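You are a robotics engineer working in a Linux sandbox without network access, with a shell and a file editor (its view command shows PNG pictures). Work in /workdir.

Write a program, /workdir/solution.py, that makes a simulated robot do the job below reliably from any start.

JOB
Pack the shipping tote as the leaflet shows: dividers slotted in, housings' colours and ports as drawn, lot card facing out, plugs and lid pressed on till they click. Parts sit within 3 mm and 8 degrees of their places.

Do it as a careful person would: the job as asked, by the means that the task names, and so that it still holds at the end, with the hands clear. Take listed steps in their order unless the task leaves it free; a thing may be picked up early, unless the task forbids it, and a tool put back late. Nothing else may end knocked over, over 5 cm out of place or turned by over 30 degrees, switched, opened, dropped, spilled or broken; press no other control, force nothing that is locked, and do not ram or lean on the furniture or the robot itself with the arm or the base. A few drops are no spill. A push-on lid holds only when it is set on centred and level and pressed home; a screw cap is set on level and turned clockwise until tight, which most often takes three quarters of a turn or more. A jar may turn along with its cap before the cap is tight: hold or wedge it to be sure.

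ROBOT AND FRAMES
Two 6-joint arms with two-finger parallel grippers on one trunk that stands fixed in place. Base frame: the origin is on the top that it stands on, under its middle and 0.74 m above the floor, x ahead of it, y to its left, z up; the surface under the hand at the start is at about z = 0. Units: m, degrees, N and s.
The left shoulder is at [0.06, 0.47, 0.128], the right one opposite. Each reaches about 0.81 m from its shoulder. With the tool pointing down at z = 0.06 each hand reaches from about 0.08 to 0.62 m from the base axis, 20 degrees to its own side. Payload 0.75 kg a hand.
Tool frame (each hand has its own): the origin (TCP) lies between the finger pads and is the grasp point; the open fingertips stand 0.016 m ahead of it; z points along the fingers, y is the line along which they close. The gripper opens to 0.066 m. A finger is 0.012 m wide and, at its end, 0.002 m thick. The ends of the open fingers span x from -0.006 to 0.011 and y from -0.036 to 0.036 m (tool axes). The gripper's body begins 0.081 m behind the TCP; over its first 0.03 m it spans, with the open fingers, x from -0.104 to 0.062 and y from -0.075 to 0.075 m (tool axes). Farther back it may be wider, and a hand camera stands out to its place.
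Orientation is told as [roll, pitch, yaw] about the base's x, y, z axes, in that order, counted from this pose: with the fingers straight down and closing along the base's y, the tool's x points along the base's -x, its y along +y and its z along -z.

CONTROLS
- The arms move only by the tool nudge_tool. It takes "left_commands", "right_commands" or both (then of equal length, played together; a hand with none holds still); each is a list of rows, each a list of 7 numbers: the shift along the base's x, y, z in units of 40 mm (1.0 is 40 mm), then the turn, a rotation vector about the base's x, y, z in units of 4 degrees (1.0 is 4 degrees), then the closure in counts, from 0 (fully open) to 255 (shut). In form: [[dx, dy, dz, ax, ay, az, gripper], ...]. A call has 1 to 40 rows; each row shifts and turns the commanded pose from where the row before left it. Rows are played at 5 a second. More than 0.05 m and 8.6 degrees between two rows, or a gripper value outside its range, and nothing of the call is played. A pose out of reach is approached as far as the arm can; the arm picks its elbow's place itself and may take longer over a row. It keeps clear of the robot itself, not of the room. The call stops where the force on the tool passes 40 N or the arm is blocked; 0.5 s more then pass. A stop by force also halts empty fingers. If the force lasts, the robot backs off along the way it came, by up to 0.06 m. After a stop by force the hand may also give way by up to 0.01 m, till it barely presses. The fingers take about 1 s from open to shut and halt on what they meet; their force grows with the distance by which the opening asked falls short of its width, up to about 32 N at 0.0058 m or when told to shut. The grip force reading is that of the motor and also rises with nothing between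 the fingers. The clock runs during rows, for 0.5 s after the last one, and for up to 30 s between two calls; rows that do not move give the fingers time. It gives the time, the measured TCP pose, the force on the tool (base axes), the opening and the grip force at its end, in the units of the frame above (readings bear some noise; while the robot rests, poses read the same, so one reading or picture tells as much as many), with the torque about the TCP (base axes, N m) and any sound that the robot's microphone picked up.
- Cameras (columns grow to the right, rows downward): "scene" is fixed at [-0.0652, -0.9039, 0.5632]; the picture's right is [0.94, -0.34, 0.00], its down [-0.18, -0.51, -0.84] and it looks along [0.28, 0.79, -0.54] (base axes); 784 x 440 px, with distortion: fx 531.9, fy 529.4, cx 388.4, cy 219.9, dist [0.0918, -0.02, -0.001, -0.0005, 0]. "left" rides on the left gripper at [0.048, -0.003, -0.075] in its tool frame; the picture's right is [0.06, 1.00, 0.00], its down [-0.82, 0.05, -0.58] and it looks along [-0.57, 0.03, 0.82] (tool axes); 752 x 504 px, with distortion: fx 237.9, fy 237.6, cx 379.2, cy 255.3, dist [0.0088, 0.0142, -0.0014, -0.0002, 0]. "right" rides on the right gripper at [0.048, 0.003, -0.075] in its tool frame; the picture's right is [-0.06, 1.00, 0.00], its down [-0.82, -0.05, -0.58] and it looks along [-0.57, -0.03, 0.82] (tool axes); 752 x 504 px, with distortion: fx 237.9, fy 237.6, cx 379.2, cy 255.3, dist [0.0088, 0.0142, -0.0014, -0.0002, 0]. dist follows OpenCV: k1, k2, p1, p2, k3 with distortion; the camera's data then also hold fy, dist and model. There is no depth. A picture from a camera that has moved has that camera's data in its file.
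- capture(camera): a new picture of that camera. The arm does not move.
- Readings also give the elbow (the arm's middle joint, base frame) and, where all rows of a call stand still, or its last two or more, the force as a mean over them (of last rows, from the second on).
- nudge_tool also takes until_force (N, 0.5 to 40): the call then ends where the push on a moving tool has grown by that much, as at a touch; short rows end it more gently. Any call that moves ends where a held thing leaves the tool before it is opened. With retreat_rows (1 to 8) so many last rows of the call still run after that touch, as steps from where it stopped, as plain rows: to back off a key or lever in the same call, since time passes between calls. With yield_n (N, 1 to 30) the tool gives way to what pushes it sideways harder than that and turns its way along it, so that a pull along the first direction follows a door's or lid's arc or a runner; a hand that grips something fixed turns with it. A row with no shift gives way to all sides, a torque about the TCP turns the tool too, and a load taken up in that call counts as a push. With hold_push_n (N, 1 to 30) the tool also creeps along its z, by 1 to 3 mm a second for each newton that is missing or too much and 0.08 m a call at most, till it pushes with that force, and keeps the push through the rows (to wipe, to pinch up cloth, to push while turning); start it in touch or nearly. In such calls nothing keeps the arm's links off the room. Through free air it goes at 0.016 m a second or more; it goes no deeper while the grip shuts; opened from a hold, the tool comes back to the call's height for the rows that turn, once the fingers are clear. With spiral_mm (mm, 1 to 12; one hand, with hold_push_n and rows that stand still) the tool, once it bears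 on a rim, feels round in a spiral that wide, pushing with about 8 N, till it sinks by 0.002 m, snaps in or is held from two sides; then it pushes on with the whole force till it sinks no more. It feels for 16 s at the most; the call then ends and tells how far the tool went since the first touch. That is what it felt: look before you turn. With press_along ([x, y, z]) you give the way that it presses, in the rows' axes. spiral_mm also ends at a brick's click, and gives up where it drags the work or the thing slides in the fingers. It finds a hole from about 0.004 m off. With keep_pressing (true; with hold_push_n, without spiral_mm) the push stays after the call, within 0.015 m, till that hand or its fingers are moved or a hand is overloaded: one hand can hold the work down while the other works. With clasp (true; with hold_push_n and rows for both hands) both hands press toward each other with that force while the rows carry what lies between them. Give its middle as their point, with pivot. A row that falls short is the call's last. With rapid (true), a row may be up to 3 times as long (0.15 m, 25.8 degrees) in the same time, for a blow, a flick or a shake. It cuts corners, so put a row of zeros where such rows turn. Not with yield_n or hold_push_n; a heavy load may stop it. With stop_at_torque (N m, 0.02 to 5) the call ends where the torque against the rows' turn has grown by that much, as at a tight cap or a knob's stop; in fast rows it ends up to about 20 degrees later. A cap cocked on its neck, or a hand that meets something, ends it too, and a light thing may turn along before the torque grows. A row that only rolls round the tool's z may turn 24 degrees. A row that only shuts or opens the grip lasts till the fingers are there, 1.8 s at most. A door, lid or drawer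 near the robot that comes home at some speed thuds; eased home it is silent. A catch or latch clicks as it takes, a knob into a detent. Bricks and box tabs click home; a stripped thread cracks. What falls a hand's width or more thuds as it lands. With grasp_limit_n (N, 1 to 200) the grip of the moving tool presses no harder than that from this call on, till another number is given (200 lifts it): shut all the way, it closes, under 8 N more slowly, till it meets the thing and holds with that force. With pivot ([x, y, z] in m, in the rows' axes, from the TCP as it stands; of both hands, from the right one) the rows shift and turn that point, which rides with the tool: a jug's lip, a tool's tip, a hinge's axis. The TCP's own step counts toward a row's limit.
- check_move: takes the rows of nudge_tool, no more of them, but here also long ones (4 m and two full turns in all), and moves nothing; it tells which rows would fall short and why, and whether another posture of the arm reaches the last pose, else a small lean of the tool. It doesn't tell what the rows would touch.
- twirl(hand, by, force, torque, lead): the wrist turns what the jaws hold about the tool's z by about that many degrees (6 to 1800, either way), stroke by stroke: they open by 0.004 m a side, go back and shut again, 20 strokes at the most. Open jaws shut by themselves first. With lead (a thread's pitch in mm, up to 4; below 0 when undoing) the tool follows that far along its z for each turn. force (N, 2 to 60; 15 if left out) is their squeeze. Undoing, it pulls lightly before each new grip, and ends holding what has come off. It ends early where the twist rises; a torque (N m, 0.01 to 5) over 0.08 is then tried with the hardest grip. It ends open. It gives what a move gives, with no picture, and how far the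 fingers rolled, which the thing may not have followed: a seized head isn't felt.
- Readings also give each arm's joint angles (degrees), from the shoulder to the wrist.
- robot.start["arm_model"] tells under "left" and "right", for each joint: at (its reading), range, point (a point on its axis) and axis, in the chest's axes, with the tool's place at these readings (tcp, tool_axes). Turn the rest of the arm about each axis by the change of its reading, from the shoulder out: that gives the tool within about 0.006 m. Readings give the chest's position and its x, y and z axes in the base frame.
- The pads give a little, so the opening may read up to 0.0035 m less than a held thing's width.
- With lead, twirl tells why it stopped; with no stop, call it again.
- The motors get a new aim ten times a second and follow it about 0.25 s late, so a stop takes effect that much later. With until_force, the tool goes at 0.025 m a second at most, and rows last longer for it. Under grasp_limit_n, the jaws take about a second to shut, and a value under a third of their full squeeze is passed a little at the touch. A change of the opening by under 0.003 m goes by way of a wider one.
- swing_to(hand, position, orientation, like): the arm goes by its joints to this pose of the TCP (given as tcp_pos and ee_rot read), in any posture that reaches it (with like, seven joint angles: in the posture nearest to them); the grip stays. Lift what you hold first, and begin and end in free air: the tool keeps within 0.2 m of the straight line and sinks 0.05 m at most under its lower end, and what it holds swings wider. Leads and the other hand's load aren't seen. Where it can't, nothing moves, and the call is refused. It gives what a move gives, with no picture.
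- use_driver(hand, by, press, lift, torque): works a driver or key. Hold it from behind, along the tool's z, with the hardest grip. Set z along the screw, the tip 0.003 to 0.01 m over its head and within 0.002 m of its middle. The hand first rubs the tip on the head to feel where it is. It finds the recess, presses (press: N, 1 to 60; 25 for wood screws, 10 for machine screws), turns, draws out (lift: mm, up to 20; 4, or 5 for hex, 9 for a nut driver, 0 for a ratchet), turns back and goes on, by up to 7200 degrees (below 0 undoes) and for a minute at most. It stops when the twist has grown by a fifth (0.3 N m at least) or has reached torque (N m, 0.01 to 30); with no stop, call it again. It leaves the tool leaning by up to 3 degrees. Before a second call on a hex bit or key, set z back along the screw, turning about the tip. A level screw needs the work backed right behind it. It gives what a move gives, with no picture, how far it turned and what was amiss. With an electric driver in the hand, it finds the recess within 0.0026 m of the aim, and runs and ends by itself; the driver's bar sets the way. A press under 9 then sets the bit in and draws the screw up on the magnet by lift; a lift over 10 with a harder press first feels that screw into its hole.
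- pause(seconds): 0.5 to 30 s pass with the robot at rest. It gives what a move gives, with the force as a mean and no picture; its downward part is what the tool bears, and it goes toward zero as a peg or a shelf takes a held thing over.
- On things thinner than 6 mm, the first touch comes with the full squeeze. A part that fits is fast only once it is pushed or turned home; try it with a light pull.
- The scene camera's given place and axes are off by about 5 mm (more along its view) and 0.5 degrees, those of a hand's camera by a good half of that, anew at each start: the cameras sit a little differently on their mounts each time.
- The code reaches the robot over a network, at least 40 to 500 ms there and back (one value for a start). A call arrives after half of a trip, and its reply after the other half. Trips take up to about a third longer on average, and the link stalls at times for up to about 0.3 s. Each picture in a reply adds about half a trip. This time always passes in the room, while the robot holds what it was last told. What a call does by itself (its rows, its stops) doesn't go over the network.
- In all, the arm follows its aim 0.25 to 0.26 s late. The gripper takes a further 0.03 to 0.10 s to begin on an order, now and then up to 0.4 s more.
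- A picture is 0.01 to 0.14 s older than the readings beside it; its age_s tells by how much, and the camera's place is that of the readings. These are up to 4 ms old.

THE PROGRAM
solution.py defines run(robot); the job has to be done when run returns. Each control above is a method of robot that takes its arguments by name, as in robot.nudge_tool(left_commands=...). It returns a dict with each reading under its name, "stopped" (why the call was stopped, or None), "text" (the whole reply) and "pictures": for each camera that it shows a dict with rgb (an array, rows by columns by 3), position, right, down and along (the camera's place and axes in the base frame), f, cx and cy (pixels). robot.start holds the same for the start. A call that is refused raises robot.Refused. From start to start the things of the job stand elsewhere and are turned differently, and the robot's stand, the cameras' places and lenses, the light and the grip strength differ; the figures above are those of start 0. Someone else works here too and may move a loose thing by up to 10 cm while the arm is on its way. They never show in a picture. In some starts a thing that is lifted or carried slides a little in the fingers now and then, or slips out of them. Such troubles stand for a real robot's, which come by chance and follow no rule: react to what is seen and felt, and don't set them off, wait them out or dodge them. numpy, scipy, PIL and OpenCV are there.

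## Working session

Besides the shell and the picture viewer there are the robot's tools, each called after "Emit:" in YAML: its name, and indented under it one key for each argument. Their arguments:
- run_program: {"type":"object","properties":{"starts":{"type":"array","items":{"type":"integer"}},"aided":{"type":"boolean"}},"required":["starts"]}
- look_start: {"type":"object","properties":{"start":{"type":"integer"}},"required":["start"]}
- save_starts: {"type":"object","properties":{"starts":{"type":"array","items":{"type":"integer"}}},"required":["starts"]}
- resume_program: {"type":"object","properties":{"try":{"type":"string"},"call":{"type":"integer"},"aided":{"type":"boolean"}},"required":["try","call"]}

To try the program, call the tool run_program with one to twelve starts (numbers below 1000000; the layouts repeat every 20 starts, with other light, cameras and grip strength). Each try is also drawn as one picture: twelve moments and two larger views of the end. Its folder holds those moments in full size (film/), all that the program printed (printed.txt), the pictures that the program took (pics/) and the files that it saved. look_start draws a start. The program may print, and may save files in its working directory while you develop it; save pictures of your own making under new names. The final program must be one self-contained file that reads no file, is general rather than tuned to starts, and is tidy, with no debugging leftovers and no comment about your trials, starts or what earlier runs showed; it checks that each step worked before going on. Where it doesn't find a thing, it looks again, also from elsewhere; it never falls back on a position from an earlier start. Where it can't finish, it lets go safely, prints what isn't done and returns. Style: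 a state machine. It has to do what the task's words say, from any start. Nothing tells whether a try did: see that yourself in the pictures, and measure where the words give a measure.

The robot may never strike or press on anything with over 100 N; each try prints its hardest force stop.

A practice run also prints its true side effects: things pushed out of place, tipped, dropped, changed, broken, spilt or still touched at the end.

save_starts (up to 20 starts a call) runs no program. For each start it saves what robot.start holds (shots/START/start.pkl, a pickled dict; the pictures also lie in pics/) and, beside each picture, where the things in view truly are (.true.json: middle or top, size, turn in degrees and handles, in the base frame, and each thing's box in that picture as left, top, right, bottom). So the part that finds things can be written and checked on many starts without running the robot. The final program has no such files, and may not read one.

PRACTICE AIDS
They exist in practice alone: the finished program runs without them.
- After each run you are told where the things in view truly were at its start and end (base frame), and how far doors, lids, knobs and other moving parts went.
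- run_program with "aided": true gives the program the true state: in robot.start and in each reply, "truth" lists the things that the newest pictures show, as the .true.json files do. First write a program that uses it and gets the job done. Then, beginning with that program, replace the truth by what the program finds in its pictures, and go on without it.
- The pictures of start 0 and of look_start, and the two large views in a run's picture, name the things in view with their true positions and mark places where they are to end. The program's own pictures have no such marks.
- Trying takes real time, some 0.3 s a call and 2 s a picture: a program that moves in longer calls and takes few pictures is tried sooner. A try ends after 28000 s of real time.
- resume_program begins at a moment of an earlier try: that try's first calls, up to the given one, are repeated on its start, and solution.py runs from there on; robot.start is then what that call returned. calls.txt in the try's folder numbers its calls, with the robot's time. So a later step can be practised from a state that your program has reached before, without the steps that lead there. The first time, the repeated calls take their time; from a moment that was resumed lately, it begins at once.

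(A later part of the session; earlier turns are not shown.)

```bash
cd /workdir && python3 -c "import matplotlib; print(matplotlib.__version__)"; python3 -c "import numba" ; python3 -c "import torch"; python3 -c "import mujoco"; python3 -c "import sklearn"; which gcc; cat > dev/a1.py <<'E'
import sys; sys.path.insert(0,'/workdir/dev')
from kin import *
import pickle
np.set_printoptions(precision=2,suppress=True,linewidth=220)
def qfine(h,r):
    q=qread(h,r);M=pread(h,r);N=fk(h,q);J=jac(h,q)
    e=np.r_[M[:3,3]-N[:3,3],Rot.from_matrix(M[:3,:3]@N[:3,:3].T).as_rotvec()]
    return q,e
for s in [0,1]:
    L=pickle.load(open(f'runs/004_start{s}/log.pkl','rb'))[1:]
    qc=np.degrees([ik('left',l[2]) for l in L]);qm=np.degrees([ik('left',pread('left',l[3])) for l in L])
    print('fk err',np.mean([qfine('left',l[3])[1] for l in L],0)*1e3,np.std([qfine('left',l[3])[1] for l in L],0)*1e3)
    print(qm[:2]-qc[:2])
    for j in range(6):
        sl=slice(2+32*j,34+32*j)
        print(j,'cmd',(qc[sl,j]-qc[0,j]));print(j,'mea',(qm[sl,j]-qc[0,j]))
        tq=np.array([jac('left',np.radians(q)).T@np.r_[l[3]['left_wrist_force'],l[3]['left_wrist_torque']] for q,l in zip(qm[sl],L[sl])])
        e=np.radians(qm[sl,j]-qc[sl,j]);p=np.polyfit(e,tq[:,j],1);print('   kp',p,np.std(tq[:,j]-np.polyval(p,e)))
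    for l,a,b in zip(L[194:],qm[194:],qc[194:]): print(l[3]['time_s'],a-b,(pread('left',l[3])-l[2])[:3,3]*1e3)
E
python3 dev/a1.py
```

```text
fk err [ 0.13  0.02 -0.01 -0.06 -0.86  1.04] [0.28 0.21 0.3  1.02 0.76 0.88]
[[-0.02  0.67 -0.04 -0.02  0.18 -0.21]
 [-0.01  0.43  0.32  0.02 -0.08 -0.22]]
0 cmd [ 0.12  0.24  0.36  0.48  0.6   0.72  0.84  0.96  0.84  0.72  0.6   0.48  0.36  0.24  0.12  0.   -0.12 -0.24 -0.36 -0.48 -0.6  -0.72 -0.84 -0.96 -0.84 -0.72 -0.6  -0.48 -0.36 -0.24 -0.12  0.  ]
0 mea [ 0.09  0.11  0.25  0.45  0.51  0.68  0.85  0.91  0.9   0.82  0.75  0.68  0.63  0.51  0.38  0.18  0.05 -0.36 -0.37 -0.46 -0.49 -0.52 -0.77 -0.92 -0.93 -0.93 -0.93 -0.77 -0.66 -0.55 -0.26 -0.  ]
   kp [12.11  0.05] 0.2681794667985905
1 cmd [ 0.15  0.3   0.45  0.6   0.75  0.9   1.05  1.2   1.05  0.9   0.75  0.6   0.45  0.3   0.15  0.   -0.15 -0.3  -0.45 -0.6  -0.75 -0.9  -1.05 -1.2  -1.05 -0.9  -0.75 -0.6  -0.45 -0.3  -0.15  0.  ]
1 mea [-0.18 -0.17 -0.2  -0.2  -0.23 -0.23 -0.23 -0.15 -0.15 -0.14 -0.15 -0.19 -0.21 -0.17 -0.17 -0.15 -0.15 -0.22 -0.19 -0.21 -0.28 -0.34 -0.55 -0.62 -0.64 -0.66 -0.73 -0.71 -0.72 -0.71 -0.71 -0.69]
   kp [19.3   0.22] 0.24387483009535196
2 cmd [ 0.2  0.4  0.6  0.8  1.   1.2  1.4  1.6  1.4  1.2  1.   0.8  0.6  0.4  0.2  0.  -0.2 -0.4 -0.6 -0.8 -1.  -1.2 -1.4 -1.6 -1.4 -1.2 -1.  -0.8 -0.6 -0.4 -0.2  0. ]
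2 mea [ 0.69  0.79  0.99  1.06  1.49  1.45  1.84  1.94  1.89  1.95  1.99  1.93  1.61  1.55  1.48  1.04  0.85  0.72  0.52  0.11 -0.05 -0.48 -0.56 -0.85 -0.84 -0.57 -0.51 -0.29 -0.29  0.07  0.07  0.18]
   kp [89.53 -1.03] 0.36839686190227794
3 cmd [ 0.4  0.8  1.2  1.6  2.   2.4  2.8  3.2  2.8  2.4  2.   1.6  1.2  0.8  0.4 -0.  -0.4 -0.8 -1.2 -1.6 -2.  -2.4 -2.8 -3.2 -2.8 -2.4 -2.  -1.6 -1.2 -0.8 -0.4 -0. ]
3 mea [ 0.17  0.26  1.22  1.22  1.99  2.12  2.58  3.08  2.85  2.63  2.31  1.86  1.49  1.13  0.81  0.36 -0.1  -0.46 -0.78 -1.46 -1.74 -2.14 -2.51 -2.82 -2.83 -2.6  -2.41 -1.5  -1.5  -0.92 -0.74 -0.51]
   kp [ 7.6 -0. ] 0.0985114666231096
4 cmd [ 0.4  0.8  1.2  1.6  2.   2.4  2.8  3.2  2.8  2.4  2.   1.6  1.2  0.8  0.4  0.  -0.4 -0.8 -1.2 -1.6 -2.  -2.4 -2.8 -3.2 -2.8 -2.4 -2.  -1.6 -1.2 -0.8 -0.4  0. ]
4 mea [-0.25  0.25  0.83  1.52  1.59  1.98  2.26  2.77  2.93  2.65  1.76  1.76  1.09  1.1   0.5   0.26 -0.63 -0.72 -1.68 -1.7  -1.67 -2.42 -2.54 -3.13 -3.22 -2.67 -2.08 -2.08 -1.61 -1.37 -1.1  -0.59]
   kp [31.52  0.06] 0.196841097086892
5 cmd [ 0.4  0.8  1.2  1.6  2.   2.4  2.8  3.2  2.8  2.4  2.   1.6  1.2  0.8  0.4  0.  -0.4 -0.8 -1.2 -1.6 -2.  -2.4 -2.8 -3.2 -2.8 -2.4 -2.  -1.6 -1.2 -0.8 -0.4  0. ]
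5 mea [ 0.01  0.52  0.79  1.31  1.94  2.3   2.8   3.2   2.89  2.89  2.39  1.99  1.59  1.18  0.58  0.22 -0.17 -0.68 -0.95 -1.26 -1.66 -2.06 -2.46 -2.96 -2.96 -2.67 -2.37 -1.77 -1.38 -0.98 -0.68 -0.38]
   kp [1.69 0.  ] 0.01796477977101381
173.4 [ 0.06  0.09  1.05 -0.03 -0.56 -0.14] [-0.7  2.1 -6.2]
174.3 [ 0.06  0.14  0.77 -0.03 -0.34 -0.13] [-0.5  1.8 -5.2]
175.3 [ 0.05  0.07  0.84  0.01 -0.46 -0.15] [-0.4  1.7 -4.9]
176.2 [ 0.05  0.06  0.8   0.01 -0.42 -0.15] [-0.4  1.7 -4.7]
177.1 [ 0.05  0.06  0.76  0.01 -0.37 -0.15] [-0.4  1.7 -4.4]
178.0 [ 0.07  0.    0.78 -0.04 -0.43 -0.13] [-0.4  1.6 -4.1]
178.8 [ 0.07  0.    0.75 -0.04 -0.39 -0.13] [-0.4  1.6 -3.9]
179.7 [ 0.08  0.06  0.67 -0.04 -0.38 -0.12] [-0.2  1.4 -4. ]
180.6 [ 0.08  0.08  0.6  -0.04 -0.32 -0.22] [-0.1  1.3 -3.8]
184.2 [ 0.06 -0.08  0.68  0.01 -0.38 -0.24] [-0.2  1.5 -2.9]
187.9 [ 0.08 -0.15  0.7  -0.04 -0.41 -0.21] [-0.2  1.5 -2.4]
191.6 [ 0.09 -0.11  0.53 -0.04 -0.29 -0.2 ] [ 0.   1.3 -1.9]
195.2 [ 0.11 -0.18  0.57 -0.09 -0.34 -0.18] [ 0.   1.3 -1.5]
196.1 [ 0.09 -1.01 -0.01 -0.07  0.04 -0.2 ] [0.3 0.4 8.3]
197.5 [ 0.09 -1.    0.17 -0.07 -0.16 -0.19] [0.3 0.5 7.2]
198.9 [ 0.07 -0.95  0.17 -0.02 -0.12 -0.23] [0.2 0.6 6.8]
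200.3 [ 0.12 -0.91  0.18 -0.11 -0.11 -0.16] [0.3 0.7 6.5]
201.6 [ 0.1  -0.87  0.17 -0.06 -0.05 -0.19] [0.2 0.8 6.2]
203.0 [ 0.11 -0.86  0.16 -0.07 -0.07 -0.18] [0.3 0.8 6.1]
204.3 [ 0.1  -0.86  0.21 -0.06 -0.11 -0.19] [0.2 0.8 5.9]
205.7 [ 0.1  -0.87  0.28 -0.07 -0.17 -0.19] [0.2 0.9 5.6]
207.1 [ 0.08 -0.88  0.38 -0.02 -0.17 -0.21] [0.  1.3 5.2]
210.7 [ 0.12 -0.86  0.44 -0.11 -0.2  -0.16] [-0.1  1.4  4.7]
214.4 [ 0.07 -0.76  0.34 -0.06 -0.12 -0.22] [-0.2  1.2  4.4]
218.1 [ 0.07 -0.77  0.44 -0.06 -0.2  -0.22] [-0.3  1.3  4. ]
221.8 [ 0.07 -0.78  0.53 -0.06 -0.28 -0.21] [-0.3  1.4  3.6]
fk err [ 0.22  0.02 -0.01 -0.03 -0.75  0.98] [0.19 0.2  0.31 1.   0.67 0.84]
[[ 0.3  -0.83  0.21  0.16  0.07  0.57]
 [ 0.26 -0.75  0.24  0.21  0.05  0.53]]
0 cmd [ 0.12  0.24  0.36  0.48  0.6   0.72  0.84  0.96  0.84  0.72  0.6   0.48  0.36  0.24  0.12  0.   -0.12 -0.24 -0.36 -0.48 -0.6  -0.72 -0.84 -0.96 -0.84 -0.72 -0.6  -0.48 -0.36 -0.24 -0.12  0.  ]
0 mea [ 0.25  0.24  0.25  0.39  0.5   0.56  0.76  0.82  0.82  0.89  0.73  0.72  0.57  0.42  0.27  0.11 -0.01 -0.17 -0.3  -0.48 -0.61 -0.75 -0.85 -1.05 -1.06 -1.08 -1.03 -0.79 -0.71 -0.65 -0.42 -0.12]
   kp [-0.42  0.05] 0.272090122719544
1 cmd [ 0.15  0.3   0.45  0.6   0.75  0.9   1.05  1.2   1.05  0.9   0.75  0.6   0.45  0.3   0.15  0.   -0.15 -0.3  -0.45 -0.6  -0.75 -0.9  -1.05 -1.2  -1.05 -0.9  -0.75 -0.6  -0.45 -0.3  -0.15  0.  ]
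1 mea [-0.53 -0.51 -0.42 -0.47 -0.44 -0.08 -0.07 -0.08  0.01 -0.   -0.01  0.04  0.07  0.02  0.05 -0.03 -0.02  0.   -0.03 -0.09 -0.25 -0.5  -0.5  -0.58 -0.53 -0.54 -0.59 -0.61 -0.66 -0.64 -0.66 -0.64]
   kp [14.9   0.12] 0.2618638650443741
2 cmd [ 0.2  0.4  0.6  0.8  1.   1.2  1.4  1.6  1.4  1.2  1.   0.8  0.6  0.4  0.2  0.  -0.2 -0.4 -0.6 -0.8 -1.  -1.2 -1.4 -1.6 -1.4 -1.2 -1.  -0.8 -0.6 -0.4 -0.2  0. ]
2 mea [ 0.92  0.94  1.04  1.08  1.29  1.74  1.75  1.83  1.89  1.9   1.88  1.87  1.92  1.55  1.1   0.93  0.89  0.59  0.34  0.32  0.04  0.1  -0.18 -0.25 -0.29 -0.36 -0.3  -0.27 -0.33  0.38  0.55  0.57]
   kp [63.97 -0.85] 0.4496117135238075
3 cmd [ 0.4  0.8  1.2  1.6  2.   2.4  2.8  3.2  2.8  2.4  2.   1.6  1.2  0.8  0.4 -0.  -0.4 -0.8 -1.2 -1.6 -2.  -2.4 -2.8 -3.2 -2.8 -2.4 -2.  -1.6 -1.2 -0.8 -0.4 -0. ]
3 mea [ 0.49  0.72  1.08  1.54  1.86  2.41  2.81  3.09  3.09  2.77  2.41  2.05  1.73  1.36  0.95  0.41  0.1  -0.27 -0.86 -1.23 -1.45 -1.82 -2.41 -2.73 -2.73 -2.27 -2.18 -1.64 -1.09 -0.77 -0.36  0.18]
   kp [ 9.32 -0.04] 0.10458637597505709
4 cmd [ 0.4  0.8  1.2  1.6  2.   2.4  2.8  3.2  2.8  2.4  2.   1.6  1.2  0.8  0.4  0.  -0.4 -0.8 -1.2 -1.6 -2.  -2.4 -2.8 -3.2 -2.8 -2.4 -2.  -1.6 -1.2 -0.8 -0.4  0. ]
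4 mea [-0.18  0.17  0.34  0.66  1.46  1.83  2.2   2.75  2.82  2.69  2.04  1.71  1.49  1.08  0.17 -0.07 -0.18 -0.78 -0.95 -1.7  -2.07 -2.46 -2.48 -2.98 -2.99 -2.99 -2.78 -2.04 -1.54 -1.51 -0.78 -0.24]
   kp [18.87  0.05] 0.20595369942155248
5 cmd [ 0.4  0.8  1.2  1.6  2.   2.4  2.8  3.2  2.8  2.4  2.   1.6  1.2  0.8  0.4  0.  -0.4 -0.8 -1.2 -1.6 -2.  -2.4 -2.8 -3.2 -2.8 -2.4 -2.  -1.6 -1.2 -0.8 -0.4  0. ]
5 mea [ 0.16  0.56  0.97  1.37  1.67  1.97  2.37  2.67  2.67  2.27  1.97  1.56  1.36  1.17  0.27  0.13 -0.37 -0.67 -0.97 -1.53 -1.94 -2.25 -2.45 -3.03 -3.03 -2.73 -2.36 -2.06 -1.56 -1.26 -0.76 -0.37]
   kp [-0.4 -0. ] 0.022211444081400692
199.8 [-0.13  0.25  1.67  0.26 -0.59 -0.36] [ -2.3   3.9 -10.7]
200.8 [-0.12  0.24  1.5   0.26 -0.4  -0.34] [-2.2  3.9 -9.7]
201.8 [-0.11  0.18  1.51  0.21 -0.44 -0.32] [-2.2  3.8 -9.3]
203.0 [-0.11  0.18  1.44  0.21 -0.37 -0.32] [-2.2  3.8 -8.9]
204.0 [-0.13  0.09  1.5   0.25 -0.48 -0.35] [-2.2  3.7 -8.5]
205.1 [-0.09  0.12  1.38  0.25 -0.38 -0.31] [-1.8  3.7 -8.1]
206.1 [-0.07  0.06  1.4   0.2  -0.44 -0.29] [-1.8  3.6 -7.8]
207.1 [-0.07  0.04  1.42  0.2  -0.44 -0.29] [-1.8  3.7 -7.7]
208.1 [-0.06  0.06  1.33  0.2  -0.37 -0.28] [-1.7  3.6 -7.4]
211.9 [-0.1  -0.05  1.28  0.25 -0.33 -0.32] [-1.8  3.5 -6.2]
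215.7 [-0.07 -0.12  1.27  0.2  -0.34 -0.28] [-1.7  3.5 -5.6]
219.5 [-0.08 -0.24  1.29  0.24 -0.39 -0.31] [-1.7  3.5 -4.8]
223.3 [-0.09 -0.23  1.17  0.24 -0.27 -0.31] [-1.7  3.4 -4.2]
224.3 [-0.17 -0.86  0.61  0.22 -0.21 -0.3 ] [-1.5  1.5  3.8]
225.9 [-0.21 -0.88  0.94  0.26 -0.42 -0.36] [-2.   2.   2.3]
227.5 [-0.23 -0.9   1.05  0.26 -0.51 -0.38] [-2.2  2.1  1.9]
229.0 [-0.17 -0.84  1.01  0.17 -0.49 -0.3 ] [-2.   2.1  1.6]
230.5 [-0.19 -0.77  0.95  0.22 -0.41 -0.33] [-2.   2.1  1.3]
231.9 [-0.23 -0.81  1.08  0.22 -0.5  -0.37] [-2.4  2.2  1. ]
233.4 [-0.24 -0.81  1.12  0.22 -0.54 -0.38] [-2.5  2.2  0.8]
234.9 [-0.25 -0.82  1.17  0.22 -0.58 -0.29] [-2.6  2.2  0.6]
236.4 [-0.23 -0.78  1.15  0.27 -0.51 -0.28] [-2.4  2.5  0.4]
240.2 [-0.25 -0.78  1.25  0.27 -0.61 -0.3 ] [-2.6  2.5 -0.1]
244.1 [-0.24 -0.73  1.27  0.18 -0.63 -0.27] [-2.8  2.4 -0.6]
248.0 [-0.27 -0.67  1.23  0.23 -0.56 -0.32] [-2.9  2.4 -0.9]
251.8 [-0.28 -0.67  1.27  0.23 -0.6  -0.33] [-3.   2.4 -1.1]Traceback (most recent call last):
  File "<string>", line 1, in <module>
    import matplotlib; print(matplotlib.__version__)
    ^^^^^^^^^^^^^^^^^
ModuleNotFoundError: No module named 'matplotlib'
Traceback (most recent call last):
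  File "<string>", line 1, in <module>
    import numba
ModuleNotFoundError: No module named 'numba'
Traceback (most recent call last):
  File "<string>", line 1, in <module>
    import torch
ModuleNotFoundError: No module named 'torch'
Traceback (most recent call last):
  File "<string>", line 1, in <module>
    import sklearn
ModuleNotFoundError: No module named 'sklearn'
which: no gcc in (/usr/local/sbin:/usr/local/bin:/usr/sbin:/usr/bin:/sbin:/bin)
```

```bash
cd /workdir && cat > solution.py <<'E'
import sys; sys.path.insert(0,'/workdir/dev')
from kin import *
def run(robot):
    g=Rig(robot)
    tr=robot.start['truth']; print(tr if len(str(tr))<600 else str(tr)[:600])
    things=tr['things'] if isinstance(tr,dict) else tr
    tote=[t for t in things if t['name']=='shipping tote'][0]; c=np.array(tote['centre'])
    dv=[t for t in things if t['name']=='long divider'][0]; d=np.array(dv['centre'])
    def view(h,p,e):
        M=T(rpy(*e),p);q=ik(h,M)
        if q is None or q[2]<np.radians(30) or abs(q[5])>np.radians(170) or q[4]>np.radians(124): print('skip',h,p,e);return
        q0=ik(h,g.cmd[h]);n=int(np.ceil(abs(q[5]-q0[5])/1.5))
        if n>1:
            for k in range(1,n): g.path(h,[T(fk(h,q0+(q-q0)*k/n)[:3,:3],g.cmd[h][:3,3]+(M[:3,3]-g.cmd[h][:3,3])/(n-k+1))])
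        g.path(h,[M,M]); g.cap(h)
    g.go('right',[0.3,-0.42,0.25],[0,20,0]); g.go('left',[0.32,0.3,0.25],[0,20,0])
    for h in ['left','right']:
        for w in [64,128,192,255,0]:
            g.g[h]=w;g.hold(h,2);g.cap(h)
    h='left'
    for p,e in [([0.2,0.25,0.22],[0,0,0]),([0.35,0.25,0.22],[0,0,0]),([0.45,0.35,0.22],[0,0,0]),([0.35,0.4,0.15],[0,0,-90]),([0.45,0.35,0.10],[0,0,-90])]: view(h,p,e)
    for a in [0,-90,-180]:
        view(h,[d[0]-0.04,d[1],0.09],[0,0,dv['yaw']+90+a])
    for h,sg in [('left',-1),('right',1)]:
        view(h,[c[0],c[1]-sg*0.05,0.2],[0,0,0])
        for yaw in [-60,0,45,90,135,180]:
            for off in [(0,-0.06*sg),(0,0.03*sg)]:
                a=np.radians(sg*yaw);view(h,[c[0]+off[0]+0.04*np.cos(a),c[1]+off[1]+0.04*np.sin(a),0.088],[0,0,sg*yaw])
        for e in [[15,0,0],[-15,0,0],[0,15,0],[0,-15,0]]:
            view(h,[c[0]+0.02,c[1]-sg*0.05,0.14],e)
        if h=='left': g.go('left',[0.3,0.45,0.25],[0,0,0])
    h='right'
    for p,e in [([0.2,-0.2,0.22],[0,0,0]),([0.35,-0.2,0.22],[0,0,0]),([0.45,-0.35,0.22],[0,0,0]),([0.3,-0.45,0.22],[0,0,0]),([0.3,-0.35,0.15],[0,0,90])]: view(h,p,e)
    n=0
    for t in things:
        p=t['centre']
        if t['name'] in('valve housing','port plug') and 0.2<p[0]<0.4 and -0.4<p[1]<-0.17:
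            view(h,[p[0],p[1],0.08],[0,0,0]);view(h,[p[0],p[1],0.052],[0,0,60])
    g.cap('scene')
    g.save()
E
```

```text
(no output)
```

Emit:
run_program:
  starts: [0,1,6,8,13,17]
  aided: true

```text
start 0: the program ran to its end; ended at 157 s after 130 calls; force stops 0; side effects: none; picture: runs/005_start0/film.png
truly, at the start (base frame, m): shipping tote middle [0.234, 0.033, 0.025], turned -97.0 degrees; long divider middle [0.235, 0.339, 0.021], turned -86.0 degrees; short divider middle [0.201, 0.336, 0.021], turned -86.0 degrees; short divider middle [0.167, 0.334, 0.021], turned -86.0 degrees; lot card middle [0.133, 0.331, 0.025], turned -86.0 degrees; valve housing middle [0.399, 0.082, 0.011], turned 151.0 degrees; valve housing middle [0.183, -0.396, 0.011], turned -156.0 degrees; valve housing middle [0.362, -0.169, 0.011], turned -44.0 degrees; valve housing middle [0.218, -0.501, 0.011], turned 100.0 degrees; valve housing middle [0.386, -0.016, 0.011], turned -40.0 degrees; valve housing middle [0.241, -0.197, 0.011], turned -161.0 degrees; port plug middle [0.09, -0.103, 0.011], turned -152.0 degrees; port plug middle [0.297, -0.277, 0.011], turned -121.0 degrees; port plug middle [0.401, -0.343, 0.011], turned 80.0 degrees; port plug middle [0.42, -0.124, 0.011], turned 31.0 degrees; port plug middle [0.42, -0.451, 0.011], turned 146.0 degrees
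truly, at the end (base frame, m): shipping tote middle [0.259, 0.082, 0.025], turned -96.0 degrees; long divider middle [0.235, 0.339, 0.021], turned -86.0 degrees; short divider middle [0.201, 0.336, 0.021], turned -86.0 degrees; short divider middle [0.167, 0.334, 0.021], turned -86.0 degrees; lot card middle [0.133, 0.331, 0.025], turned -86.0 degrees; valve housing middle [0.399, 0.082, 0.011], turned 151.0 degrees; valve housing middle [0.183, -0.396, 0.011], turned -156.0 degrees; valve housing middle [0.362, -0.169, 0.011], turned -44.0 degrees; valve housing middle [0.218, -0.501, 0.011], turned 100.0 degrees; valve housing middle [0.386, -0.016, 0.011], turned -40.0 degrees; valve housing middle [0.241, -0.197, 0.011], turned -161.0 degrees; port plug middle [0.09, -0.103, 0.011], turned -152.0 degrees; port plug middle [0.297, -0.277, 0.011], turned -121.0 degrees; port plug middle [0.401, -0.343, 0.011], turned 80.0 degrees; port plug middle [0.42, -0.124, 0.011], turned 31.0 degrees; port plug middle [0.42, -0.451, 0.011], turned 146.0 degrees
[{'name': 'shipping tote', 'centre': [0.234, 0.033, 0.025], 'size': [0.232, 0.154, 0.05], 'yaw': -97.0, 'tilt': 0, 'foot_top_z': [0.0, 0.05]}, {'name': 'long divider', 'centre': [0.235, 0.339, 0.021], 'size': [0.222, 0.003, 0.032], 'yaw': -86.0, 'tilt': 0, 'foot_top_z': [0.005, 0.037]}, {'name': 'short divider', 'centre': [0.201, 0.336, 0.021], 'size': [0.126, 0.003, 0.032], 'yaw': -86.0, 'tilt': 0, 'foot_top_z': [0.005, 0.037]}, {'name': 'short divider', 'centre': [0.167, 0.334, 0.021], 'size': [0.126, 0.003, 0.032], 'yaw': -86.0, 'tilt': 0, 'foot_top_z': [0.005, 0.037]}, {'name': 'lot card',
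skip right [np.float64(0.2622842712474619), np.float64(0.0912842712474619), 0.088] [0, 0, 45]
skip right [np.float64(0.234), np.float64(0.10300000000000001), 0.088] [0, 0, 90]
skip right [np.float64(0.20571572875253813), np.float64(0.09128427124746191), 0.088] [0, 0, 135]

start 1: the program ran to its end; ended at 164 s after 118 calls; force stops 0; side effects: none; picture: runs/005_start1/film.png
truly, at the start (base frame, m): shipping tote middle [0.285, 0.075, 0.025], turned 120.0 degrees; long divider middle [0.239, 0.353, 0.021], turned -58.0 degrees; short divider middle [0.21, 0.335, 0.021], turned -58.0 degrees; short divider middle [0.181, 0.317, 0.021], turned -58.0 degrees; lot card middle [0.152, 0.3, 0.025], turned -58.0 degrees; valve housing middle [0.147, -0.336, 0.011], turned -109.0 degrees; valve housing middle [0.258, -0.46, 0.011], turned -168.0 degrees; valve housing middle [0.332, -0.288, 0.011], turned -168.0 degrees; valve housing middle [0.54, -0.326, 0.011], turned 138.0 degrees; valve housing middle [0.079, -0.143, 0.011], turned 71.0 degrees; valve housing middle [0.1, -0.055, 0.011], turned 137.0 degrees; port plug middle [0.31, -0.181, 0.011], turned 31.0 degrees; port plug middle [0.243, -0.103, 0.011], turned 13.0 degrees; port plug middle [0.417, -0.152, 0.011], turned 85.0 degrees; port plug middle [0.294, -0.131, 0.011], turned -138.0 degrees; port plug middle [0.142, -0.252, 0.011], turned 169.0 degrees
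truly, at the end (base frame, m): shipping tote middle [0.285, 0.075, 0.025], turned 120.0 degrees; long divider middle [0.239, 0.353, 0.021], turned -58.0 degrees; short divider middle [0.21, 0.335, 0.021], turned -58.0 degrees; short divider middle [0.181, 0.317, 0.021], turned -58.0 degrees; lot card middle [0.152, 0.3, 0.025], turned -58.0 degrees; valve housing middle [0.147, -0.336, 0.011], turned -109.0 degrees; valve housing middle [0.258, -0.46, 0.011], turned -168.0 degrees; valve housing middle [0.332, -0.288, 0.011], turned -168.0 degrees; valve housing middle [0.54, -0.326, 0.011], turned 138.0 degrees; valve housing middle [0.079, -0.143, 0.011], turned 71.0 degrees; valve housing middle [0.1, -0.055, 0.011], turned 137.0 degrees; port plug middle [0.31, -0.181, 0.011], turned 31.0 degrees; port plug middle [0.243, -0.103, 0.011], turned 13.0 degrees; port plug middle [0.417, -0.152, 0.011], turned 85.0 degrees; port plug middle [0.294, -0.131, 0.011], turned -138.0 degrees; port plug middle [0.142, -0.252, 0.011], turned 169.0 degrees
[{'name': 'shipping tote', 'centre': [0.285, 0.075, 0.025], 'size': [0.232, 0.154, 0.05], 'yaw': 120.0, 'tilt': 0, 'foot_top_z': [0.0, 0.05]}, {'name': 'long divider', 'centre': [0.239, 0.353, 0.021], 'size': [0.222, 0.003, 0.032], 'yaw': -58.0, 'tilt': 0, 'foot_top_z': [0.005, 0.037]}, {'name': 'short divider', 'centre': [0.21, 0.335, 0.021], 'size': [0.126, 0.003, 0.032], 'yaw': -58.0, 'tilt': 0, 'foot_top_z': [0.005, 0.037]}, {'name': 'short divider', 'centre': [0.181, 0.317, 0.021], 'size': [0.126, 0.003, 0.032], 'yaw': -58.0, 'tilt': 0, 'foot_top_z': [0.005, 0.037]}, {'name': 'lot card', 
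skip right [np.float64(0.285), np.float64(0.024999999999999994), 0.2] [0, 0, 0]
skip right [np.float64(0.305), np.float64(0.07035898384862245), 0.088] [0, 0, -60]
skip right [np.float64(0.32499999999999996), np.float64(0.105), 0.088] [0, 0, 0]
skip right [np.float64(0.3132842712474619), np.float64(0.1332842712474619), 0.088] [0, 0, 45]
skip right [np.float64(0.285), np.float64(0.145), 0.088] [0, 0, 90]
skip right [np.float64(0.25671572875253806), np.float64(0.1332842712474619), 0.088] [0, 0, 135]
skip right [np.float64(0.24499999999999997), np.float64(0.105), 0.088] [0, 0, 180]
skip right [np.float64(0.305), np.float64(0.024999999999999994), 0.14] [-15, 0, 0]
skip right [np.float64(0.305), np.float64(0.024999999999999994), 0.14] [0, 15, 0]

start 6: the program ran to its end; ended at 146 s after 136 calls; force stops 0; side effects: none; picture: runs/005_start6/film.png
truly, at the start (base frame, m): shipping tote middle [0.268, 0.027, 0.025], turned -102.0 degrees; long divider middle [0.217, 0.311, 0.021], turned -76.0 degrees; short divider middle [0.184, 0.303, 0.021], turned -76.0 degrees; short divider middle [0.151, 0.294, 0.021], turned -76.0 degrees; lot card middle [0.118, 0.286, 0.025], turned -76.0 degrees; valve housing middle [0.417, -0.008, 0.011], turned 47.0 degrees; valve housing middle [0.265, -0.252, 0.011], turned -11.0 degrees; valve housing middle [0.323, -0.181, 0.011], turned 48.0 degrees; valve housing middle [0.242, -0.32, 0.011], turned -82.0 degrees; valve housing middle [0.099, -0.096, 0.011], turned 60.0 degrees; valve housing middle [0.078, -0.184, 0.011], turned -138.0 degrees; port plug middle [0.292, -0.541, 0.011], turned -174.0 degrees; port plug middle [0.422, -0.186, 0.011], turned 43.0 degrees; port plug middle [0.519,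 -0.313, 0.011], turned -13.0 degrees; port plug middle [0.15, -0.14, 0.011], turned 2.0 degrees; port plug middle [0.323, -0.351, 0.011], turned -30.0 degrees
truly, at the end (base frame, m): shipping tote middle [0.268, 0.027, 0.025], turned -102.0 degrees; long divider middle [0.217, 0.311, 0.021], turned -76.0 degrees; short divider middle [0.184, 0.303, 0.021], turned -76.0 degrees; short divider middle [0.151, 0.294, 0.021], turned -76.0 degrees; lot card middle [0.118, 0.286, 0.025], turned -76.0 degrees; valve housing middle [0.417, -0.008, 0.011], turned 47.0 degrees; valve housing middle [0.265, -0.252, 0.011], turned -11.0 degrees; valve housing middle [0.323, -0.181, 0.011], turned 48.0 degrees; valve housing middle [0.242, -0.32, 0.011], turned -82.0 degrees; valve housing middle [0.099, -0.096, 0.011], turned 60.0 degrees; valve housing middle [0.078, -0.184, 0.011], turned -138.0 degrees; port plug middle [0.292, -0.541, 0.011], turned -174.0 degrees; port plug middle [0.422, -0.186, 0.011], turned 43.0 degrees; port plug middle [0.519, -0.313, 0.011], turned -13.0 degrees; port plug middle [0.15, -0.14, 0.011], turned 2.0 degrees; port plug middle [0.323, -0.351, 0.011], turned -30.0 degrees
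[{'name': 'shipping tote', 'centre': [0.268, 0.027, 0.025], 'size': [0.232, 0.154, 0.05], 'yaw': -102.0, 'tilt': 0, 'foot_top_z': [0.0, 0.05]}, {'name': 'long divider', 'centre': [0.217, 0.311, 0.021], 'size': [0.222, 0.003, 0.032], 'yaw': -76.0, 'tilt': 0, 'foot_top_z': [0.005, 0.037]}, {'name': 'short divider', 'centre': [0.184, 0.303, 0.021], 'size': [0.126, 0.003, 0.032], 'yaw': -76.0, 'tilt': 0, 'foot_top_z': [0.005, 0.037]}, {'name': 'short divider', 'centre': [0.151, 0.294, 0.021], 'size': [0.126, 0.003, 0.032], 'yaw': -76.0, 'tilt': 0, 'foot_top_z': [0.005, 0.037]}, {'name': 'lot card'
skip right [np.float64(0.308), np.float64(0.056999999999999995), 0.088] [0, 0, 0]
skip right [np.float64(0.29628427124746193), np.float64(0.08528427124746189), 0.088] [0, 0, 45]
skip right [np.float64(0.268), np.float64(0.097), 0.088] [0, 0, 90]
skip right [np.float64(0.2397157287525381), np.float64(0.0852842712474619), 0.088] [0, 0, 135]

start 8: the program ran to its end; ended at 187 s after 122 calls; force stops 0; side effects: none; picture: runs/005_start8/film.png
truly, at the start (base frame, m): shipping tote middle [0.267, 0.075, 0.025], turned 90.0 degrees; long divider middle [0.247, 0.328, 0.021], turned -65.0 degrees; short divider middle [0.216, 0.313, 0.021], turned -65.0 degrees; short divider middle [0.185, 0.299, 0.021], turned -65.0 degrees; lot card middle [0.154, 0.285, 0.025], turned -65.0 degrees; valve housing middle [0.445, 0.082, 0.011], turned 152.0 degrees; valve housing middle [0.395, -0.085, 0.011], turned 157.0 degrees; valve housing middle [0.258, -0.15, 0.011], turned 53.0 degrees; valve housing middle [0.395, -0.529, 0.011], turned 21.0 degrees; valve housing middle [0.359, -0.252, 0.011], turned -158.0 degrees; valve housing middle [0.462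, -0.291, 0.011], turned 174.0 degrees; port plug middle [0.227, -0.415, 0.011], turned -25.0 degrees; port plug middle [0.229, -0.502, 0.011], turned 163.0 degrees; port plug middle [0.222, -0.306, 0.011], turned 67.0 degrees; port plug middle [0.267, -0.306, 0.011], turned 78.0 degrees; port plug middle [0.387, -0.455, 0.011], turned 64.0 degrees
truly, at the end (base frame, m): shipping tote middle [0.267, 0.075, 0.025], turned 90.0 degrees; long divider middle [0.247, 0.328, 0.021], turned -65.0 degrees; short divider middle [0.216, 0.313, 0.021], turned -65.0 degrees; short divider middle [0.185, 0.299, 0.021], turned -65.0 degrees; lot card middle [0.154, 0.285, 0.025], turned -65.0 degrees; valve housing middle [0.445, 0.082, 0.011], turned 152.0 degrees; valve housing middle [0.395, -0.085, 0.011], turned 157.0 degrees; valve housing middle [0.258, -0.15, 0.011], turned 53.0 degrees; valve housing middle [0.395, -0.529, 0.011], turned 21.0 degrees; valve housing middle [0.359, -0.252, 0.011], turned -158.0 degrees; valve housing middle [0.462, -0.291, 0.011], turned 174.0 degrees; port plug middle [0.227, -0.415, 0.011], turned -25.0 degrees; port plug middle [0.229, -0.502, 0.011], turned 163.0 degrees; port plug middle [0.222, -0.306, 0.011], turned 67.0 degrees; port plug middle [0.267, -0.306, 0.011], turned 78.0 degrees; port plug middle [0.387, -0.455, 0.011], turned 64.0 degrees
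[{'name': 'shipping tote', 'centre': [0.267, 0.075, 0.025], 'size': [0.232, 0.154, 0.05], 'yaw': 90.0, 'tilt': 0, 'foot_top_z': [0.0, 0.05]}, {'name': 'long divider', 'centre': [0.247, 0.328, 0.021], 'size': [0.222, 0.003, 0.032], 'yaw': -65.0, 'tilt': 0, 'foot_top_z': [0.005, 0.037]}, {'name': 'short divider', 'centre': [0.216, 0.313, 0.021], 'size': [0.126, 0.003, 0.032], 'yaw': -65.0, 'tilt': 0, 'foot_top_z': [0.005, 0.037]}, {'name': 'short divider', 'centre': [0.185, 0.299, 0.021], 'size': [0.126, 0.003, 0.032], 'yaw': -65.0, 'tilt': 0, 'foot_top_z': [0.005, 0.037]}, {'name': 'lot card', 
skip right [np.float64(0.267), np.float64(0.024999999999999994), 0.2] [0, 0, 0]
skip right [np.float64(0.28700000000000003), np.float64(0.07035898384862245), 0.088] [0, 0, -60]
skip right [np.float64(0.307), np.float64(0.105), 0.088] [0, 0, 0]
skip right [np.float64(0.2952842712474619), np.float64(0.1332842712474619), 0.088] [0, 0, 45]
skip right [np.float64(0.267), np.float64(0.145), 0.088] [0, 0, 90]
skip right [np.float64(0.2387157287525381), np.float64(0.1332842712474619), 0.088] [0, 0, 135]
skip right [np.float64(0.227), np.float64(0.105), 0.088] [0, 0, 180]
skip right [np.float64(0.28700000000000003), np.float64(0.024999999999999994), 0.14] [-15, 0, 0]
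skip right [np.float64(0.28700000000000003), np.float64(0.024999999999999994), 0.14] [0, 15, 0]

start 13: the program ran to its end; ended at 135 s after 128 calls; force stops 0; side effects: none; picture: runs/005_start13/film.png
truly, at the start (base frame, m): shipping tote middle [0.273, 0.01, 0.025], turned 115.0 degrees; long divider middle [0.361, 0.316, 0.021], turned -74.0 degrees; short divider middle [0.329, 0.307, 0.021], turned -74.0 degrees; short divider middle [0.296, 0.297, 0.021], turned -74.0 degrees; lot card middle [0.263, 0.288, 0.025], turned -74.0 degrees; valve housing middle [0.443, -0.038, 0.011], turned 62.0 degrees; valve housing middle [0.325, -0.574, 0.011], turned -73.0 degrees; valve housing middle [0.298, -0.283, 0.011], turned 107.0 degrees; valve housing middle [0.204, -0.404, 0.011], turned -169.0 degrees; valve housing middle [0.165, -0.178, 0.011], turned -38.0 degrees; valve housing middle [0.525, -0.385, 0.011], turned -179.0 degrees; port plug middle [0.453, -0.416, 0.018], turned 35.0 degrees; port plug middle [0.143, -0.346, 0.011], turned -173.0 degrees; port plug middle [0.455, -0.167, 0.011], turned 75.0 degrees; port plug middle [0.123, -0.11, 0.011], turned 172.0 degrees; port plug middle [0.427, -0.22, 0.011], turned -1.0 degrees
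truly, at the end (base frame, m): shipping tote middle [0.273, 0.01, 0.025], turned 115.0 degrees; long divider middle [0.361, 0.316, 0.021], turned -74.0 degrees; short divider middle [0.329, 0.307, 0.021], turned -74.0 degrees; short divider middle [0.296, 0.297, 0.021], turned -74.0 degrees; lot card middle [0.263, 0.288, 0.025], turned -74.0 degrees; valve housing middle [0.443, -0.038, 0.011], turned 62.0 degrees; valve housing middle [0.325, -0.574, 0.011], turned -73.0 degrees; valve housing middle [0.298, -0.283, 0.011], turned 107.0 degrees; valve housing middle [0.204, -0.404, 0.011], turned -169.0 degrees; valve housing middle [0.165, -0.178, 0.011], turned -38.0 degrees; valve housing middle [0.525, -0.385, 0.011], turned -179.0 degrees; port plug middle [0.143, -0.346, 0.011], turned -173.0 degrees; port plug middle [0.455, -0.167, 0.011], turned 75.0 degrees; port plug middle [0.123, -0.11, 0.011], turned 172.0 degrees; port plug middle [0.427, -0.22, 0.011], turned -1.0 degrees; tote lid middle [0.534, 0.392, 0.014], turned 65.0 degrees
[{'name': 'shipping tote', 'centre': [0.273, 0.01, 0.025], 'size': [0.232, 0.154, 0.05], 'yaw': 115.0, 'tilt': 0, 'foot_top_z': [0.0, 0.05]}, {'name': 'long divider', 'centre': [0.361, 0.316, 0.021], 'size': [0.222, 0.003, 0.032], 'yaw': -74.0, 'tilt': 0, 'foot_top_z': [0.005, 0.037]}, {'name': 'short divider', 'centre': [0.329, 0.307, 0.021], 'size': [0.126, 0.003, 0.032], 'yaw': -74.0, 'tilt': 0, 'foot_top_z': [0.005, 0.037]}, {'name': 'short divider', 'centre': [0.296, 0.297, 0.021], 'size': [0.126, 0.003, 0.032], 'yaw': -74.0, 'tilt': 0, 'foot_top_z': [0.005, 0.037]}, {'name': 'lot card', 
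skip right [np.float64(0.30128427124746193), np.float64(0.06828427124746189), 0.088] [0, 0, 45]
skip right [np.float64(0.273), np.float64(0.08), 0.088] [0, 0, 90]

start 17: the program ran to its end; ended at 156 s after 119 calls; force stops 0; side effects: none; picture: runs/005_start17/film.png
truly, at the start (base frame, m): shipping tote middle [0.276, 0.068, 0.025], turned -81.0 degrees; long divider middle [0.335, 0.333, 0.021], turned -85.0 degrees; short divider middle [0.301, 0.33, 0.021], turned -85.0 degrees; short divider middle [0.267, 0.327, 0.021], turned -85.0 degrees; lot card middle [0.233, 0.324, 0.025], turned -85.0 degrees; valve housing middle [0.359, -0.107, 0.011], turned 101.0 degrees; valve housing middle [0.404, -0.452, 0.011], turned 173.0 degrees; valve housing middle [0.476, -0.056, 0.011], turned 49.0 degrees; valve housing middle [0.476, -0.197, 0.011], turned -59.0 degrees; valve housing middle [0.075, -0.101, 0.011], turned 125.0 degrees; valve housing middle [0.35, -0.246, 0.011], turned 93.0 degrees; port plug middle [0.153, -0.215, 0.011], turned -13.0 degrees; port plug middle [0.195, -0.336, 0.011], turned -67.0 degrees; port plug middle [0.463, -0.383, 0.011], turned -8.0 degrees; port plug middle [0.164, -0.137, 0.011], turned 46.0 degrees; port plug middle [0.229, -0.25, 0.011], turned -139.0 degrees
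truly, at the end (base frame, m): shipping tote middle [0.276, 0.068, 0.025], turned -81.0 degrees; long divider middle [0.335, 0.333, 0.021], turned -85.0 degrees; short divider middle [0.301, 0.33, 0.021], turned -85.0 degrees; short divider middle [0.267, 0.327, 0.021], turned -85.0 degrees; lot card middle [0.233, 0.324, 0.025], turned -85.0 degrees; valve housing middle [0.359, -0.107, 0.011], turned 101.0 degrees; valve housing middle [0.404, -0.452, 0.011], turned 173.0 degrees; valve housing middle [0.476, -0.056, 0.011], turned 49.0 degrees; valve housing middle [0.476, -0.197, 0.011], turned -59.0 degrees; valve housing middle [0.075, -0.101, 0.011], turned 125.0 degrees; valve housing middle [0.35, -0.246, 0.011], turned 93.0 degrees; port plug middle [0.153, -0.215, 0.011], turned -13.0 degrees; port plug middle [0.195, -0.336, 0.011], turned -67.0 degrees; port plug middle [0.463, -0.383, 0.011], turned -8.0 degrees; port plug middle [0.164, -0.137, 0.011], turned 46.0 degrees; port plug middle [0.229, -0.25, 0.011], turned -139.0 degrees
[{'name': 'shipping tote', 'centre': [0.276, 0.068, 0.025], 'size': [0.232, 0.154, 0.05], 'yaw': -81.0, 'tilt': 0, 'foot_top_z': [0.0, 0.05]}, {'name': 'long divider', 'centre': [0.335, 0.333, 0.021], 'size': [0.222, 0.003, 0.032], 'yaw': -85.0, 'tilt': 0, 'foot_top_z': [0.005, 0.037]}, {'name': 'short divider', 'centre': [0.301, 0.33, 0.021], 'size': [0.126, 0.003, 0.032], 'yaw': -85.0, 'tilt': 0, 'foot_top_z': [0.005, 0.037]}, {'name': 'short divider', 'centre': [0.267, 0.327, 0.021], 'size': [0.126, 0.003, 0.032], 'yaw': -85.0, 'tilt': 0, 'foot_top_z': [0.005, 0.037]}, {'name': 'lot card', 
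skip right [np.float64(0.276), np.float64(0.018000000000000002), 0.2] [0, 0, 0]
skip right [np.float64(0.29600000000000004), np.float64(0.06335898384862246), 0.088] [0, 0, -60]
skip right [np.float64(0.316), np.float64(0.098), 0.088] [0, 0, 0]
skip right [np.float64(0.30428427124746193), np.float64(0.1262842712474619), 0.088] [0, 0, 45]
skip right [np.float64(0.276), np.float64(0.138), 0.088] [0, 0, 90]
skip right [np.float64(0.2477157287525381), np.float64(0.12628427124746192), 0.088] [0, 0, 135]
skip right [np.float64(0.23600000000000002), np.float64(0.098), 0.088] [0, 0, 180]
skip right [np.float64(0.29600000000000004), np.float64(0.018000000000000002), 0.14] [-15, 0, 0]
skip right [np.float64(0.29600000000000004), np.float64(0.018000000000000002), 0.14] [0, 15, 0]
```

```bash
cd /workdir && cat > dev/data.py <<'E'
import sys; sys.path.insert(0,'/workdir/dev'); sys.path.insert(0,'/workdir')
from kin import *
import pickle,cv2
from mont import mont
np.set_printoptions(precision=2,suppress=True,linewidth=200)
def caps(run):
    L=pickle.load(open(f'/workdir/runs/{run}/log.pkl','rb'))
    out=[]
    for l in L:
        if l[0]=='cap' and l[1]!='scene':
            h=l[1];p=l[2]['pictures'][h]
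            out.append(dict(h=h,rgb=p['rgb'],pic=p,r=l[3],truth=l[2].get('truth'),C=T(np.c_[p['right'],p['down'],p['along']],p['position']),tool=pread(h,l[3]),w=l[3][h+'_width']))
    return out
def bgr(c): return np.ascontiguousarray(c['rgb'][:,:,::-1])
E
python3 - <<'E'
import sys; sys.path.insert(0,'/workdir/dev')
from data import *
C=caps('005_start17')
print([(i,c['h'][0],c['w']) for i,c in enumerate(C)][:10],len(C),[i for i,c in enumerate(C) if c['h']=='right'])
ids=[15,16,17,19,22,25,27,29,len(C)-1]
mont([bgr(C[i])[::-1,::-1][170:] for i in ids],3,'v/m1.png',0.85,ids)
E
```

```text
[(0, 'l', 0.049), (1, 'l', 0.0329), (2, 'l', 0.0161), (3, 'l', 0.0), (4, 'l', 0.0655), (5, 'r', 0.049), (6, 'r', 0.0329), (7, 'r', 0.0161), (8, 'r', 0.0), (9, 'r', 0.0655)] 52 [5, 6, 7, 8, 9, 35, 36, 37, 38, 39, 40, 41, 42, 43, 44, 45, 46, 47, 48, 49, 50, 51]
```

View /workdir/v/m1.png

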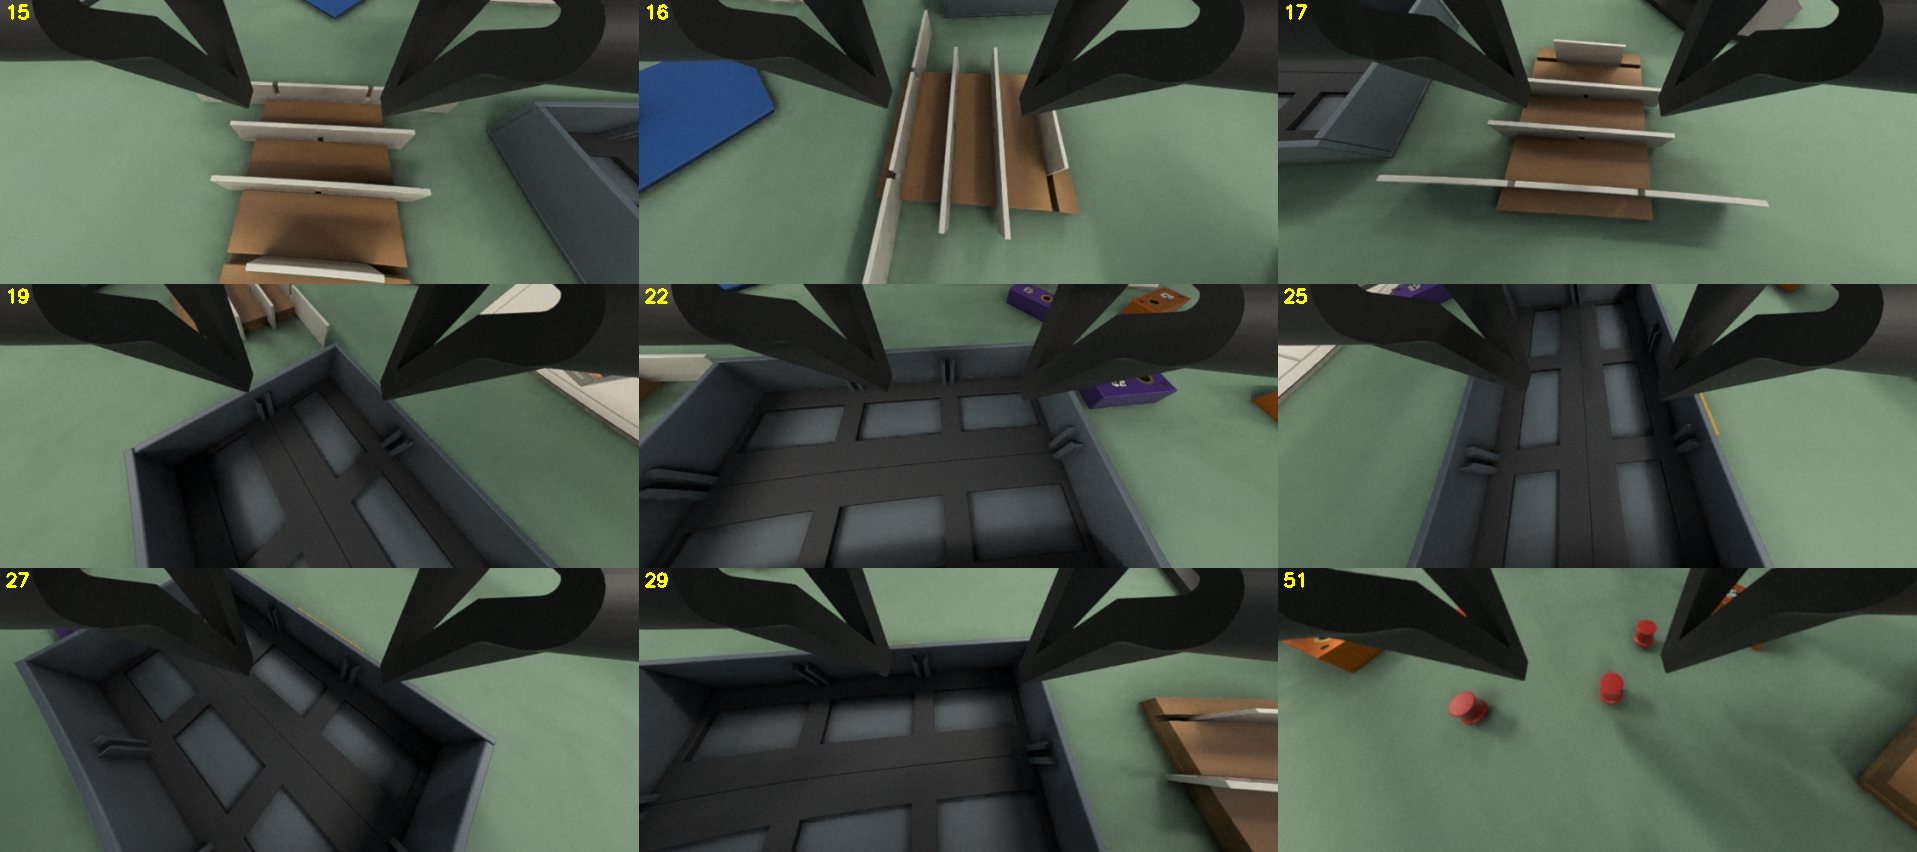

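```bash
cd /workdir && python3 - <<'E'
import sys; sys.path.insert(0,'/workdir/dev')
from data import *
C=caps('005_start17')
def gam(a,g=0.55): return (255*(a/255.)**g).astype(np.uint8)
f=lambda i:bgr(C[i])[::-1,::-1]
D=caps('005_start0')
g=lambda i:bgr(D[i])[::-1,::-1]
x=cv2.imread('runs/003_start0/pics/034_left.png')[::-1,::-1]
y=cv2.imread('runs/003_start0/pics/040_left.png')[::-1,::-1]
z=cv2.imread('runs/003_start0/pics/037_left.png')[::-1,::-1]
ims=[gam(f(22)[370:440,0:110]),gam(f(27)[345:415,90:200]),gam(f(25)[345:415,185:295]),f(51)[300:370,180:290],y[100:170,430:540],gam(x[390:460,275:385]),gam(y[250:320,20:130]),gam(z[110:180,30:140]),gam(f(17)[360:430,230:340])]
mont(ims,3,'v/m1.png',5.5)
E
```

```text
(no output)
```

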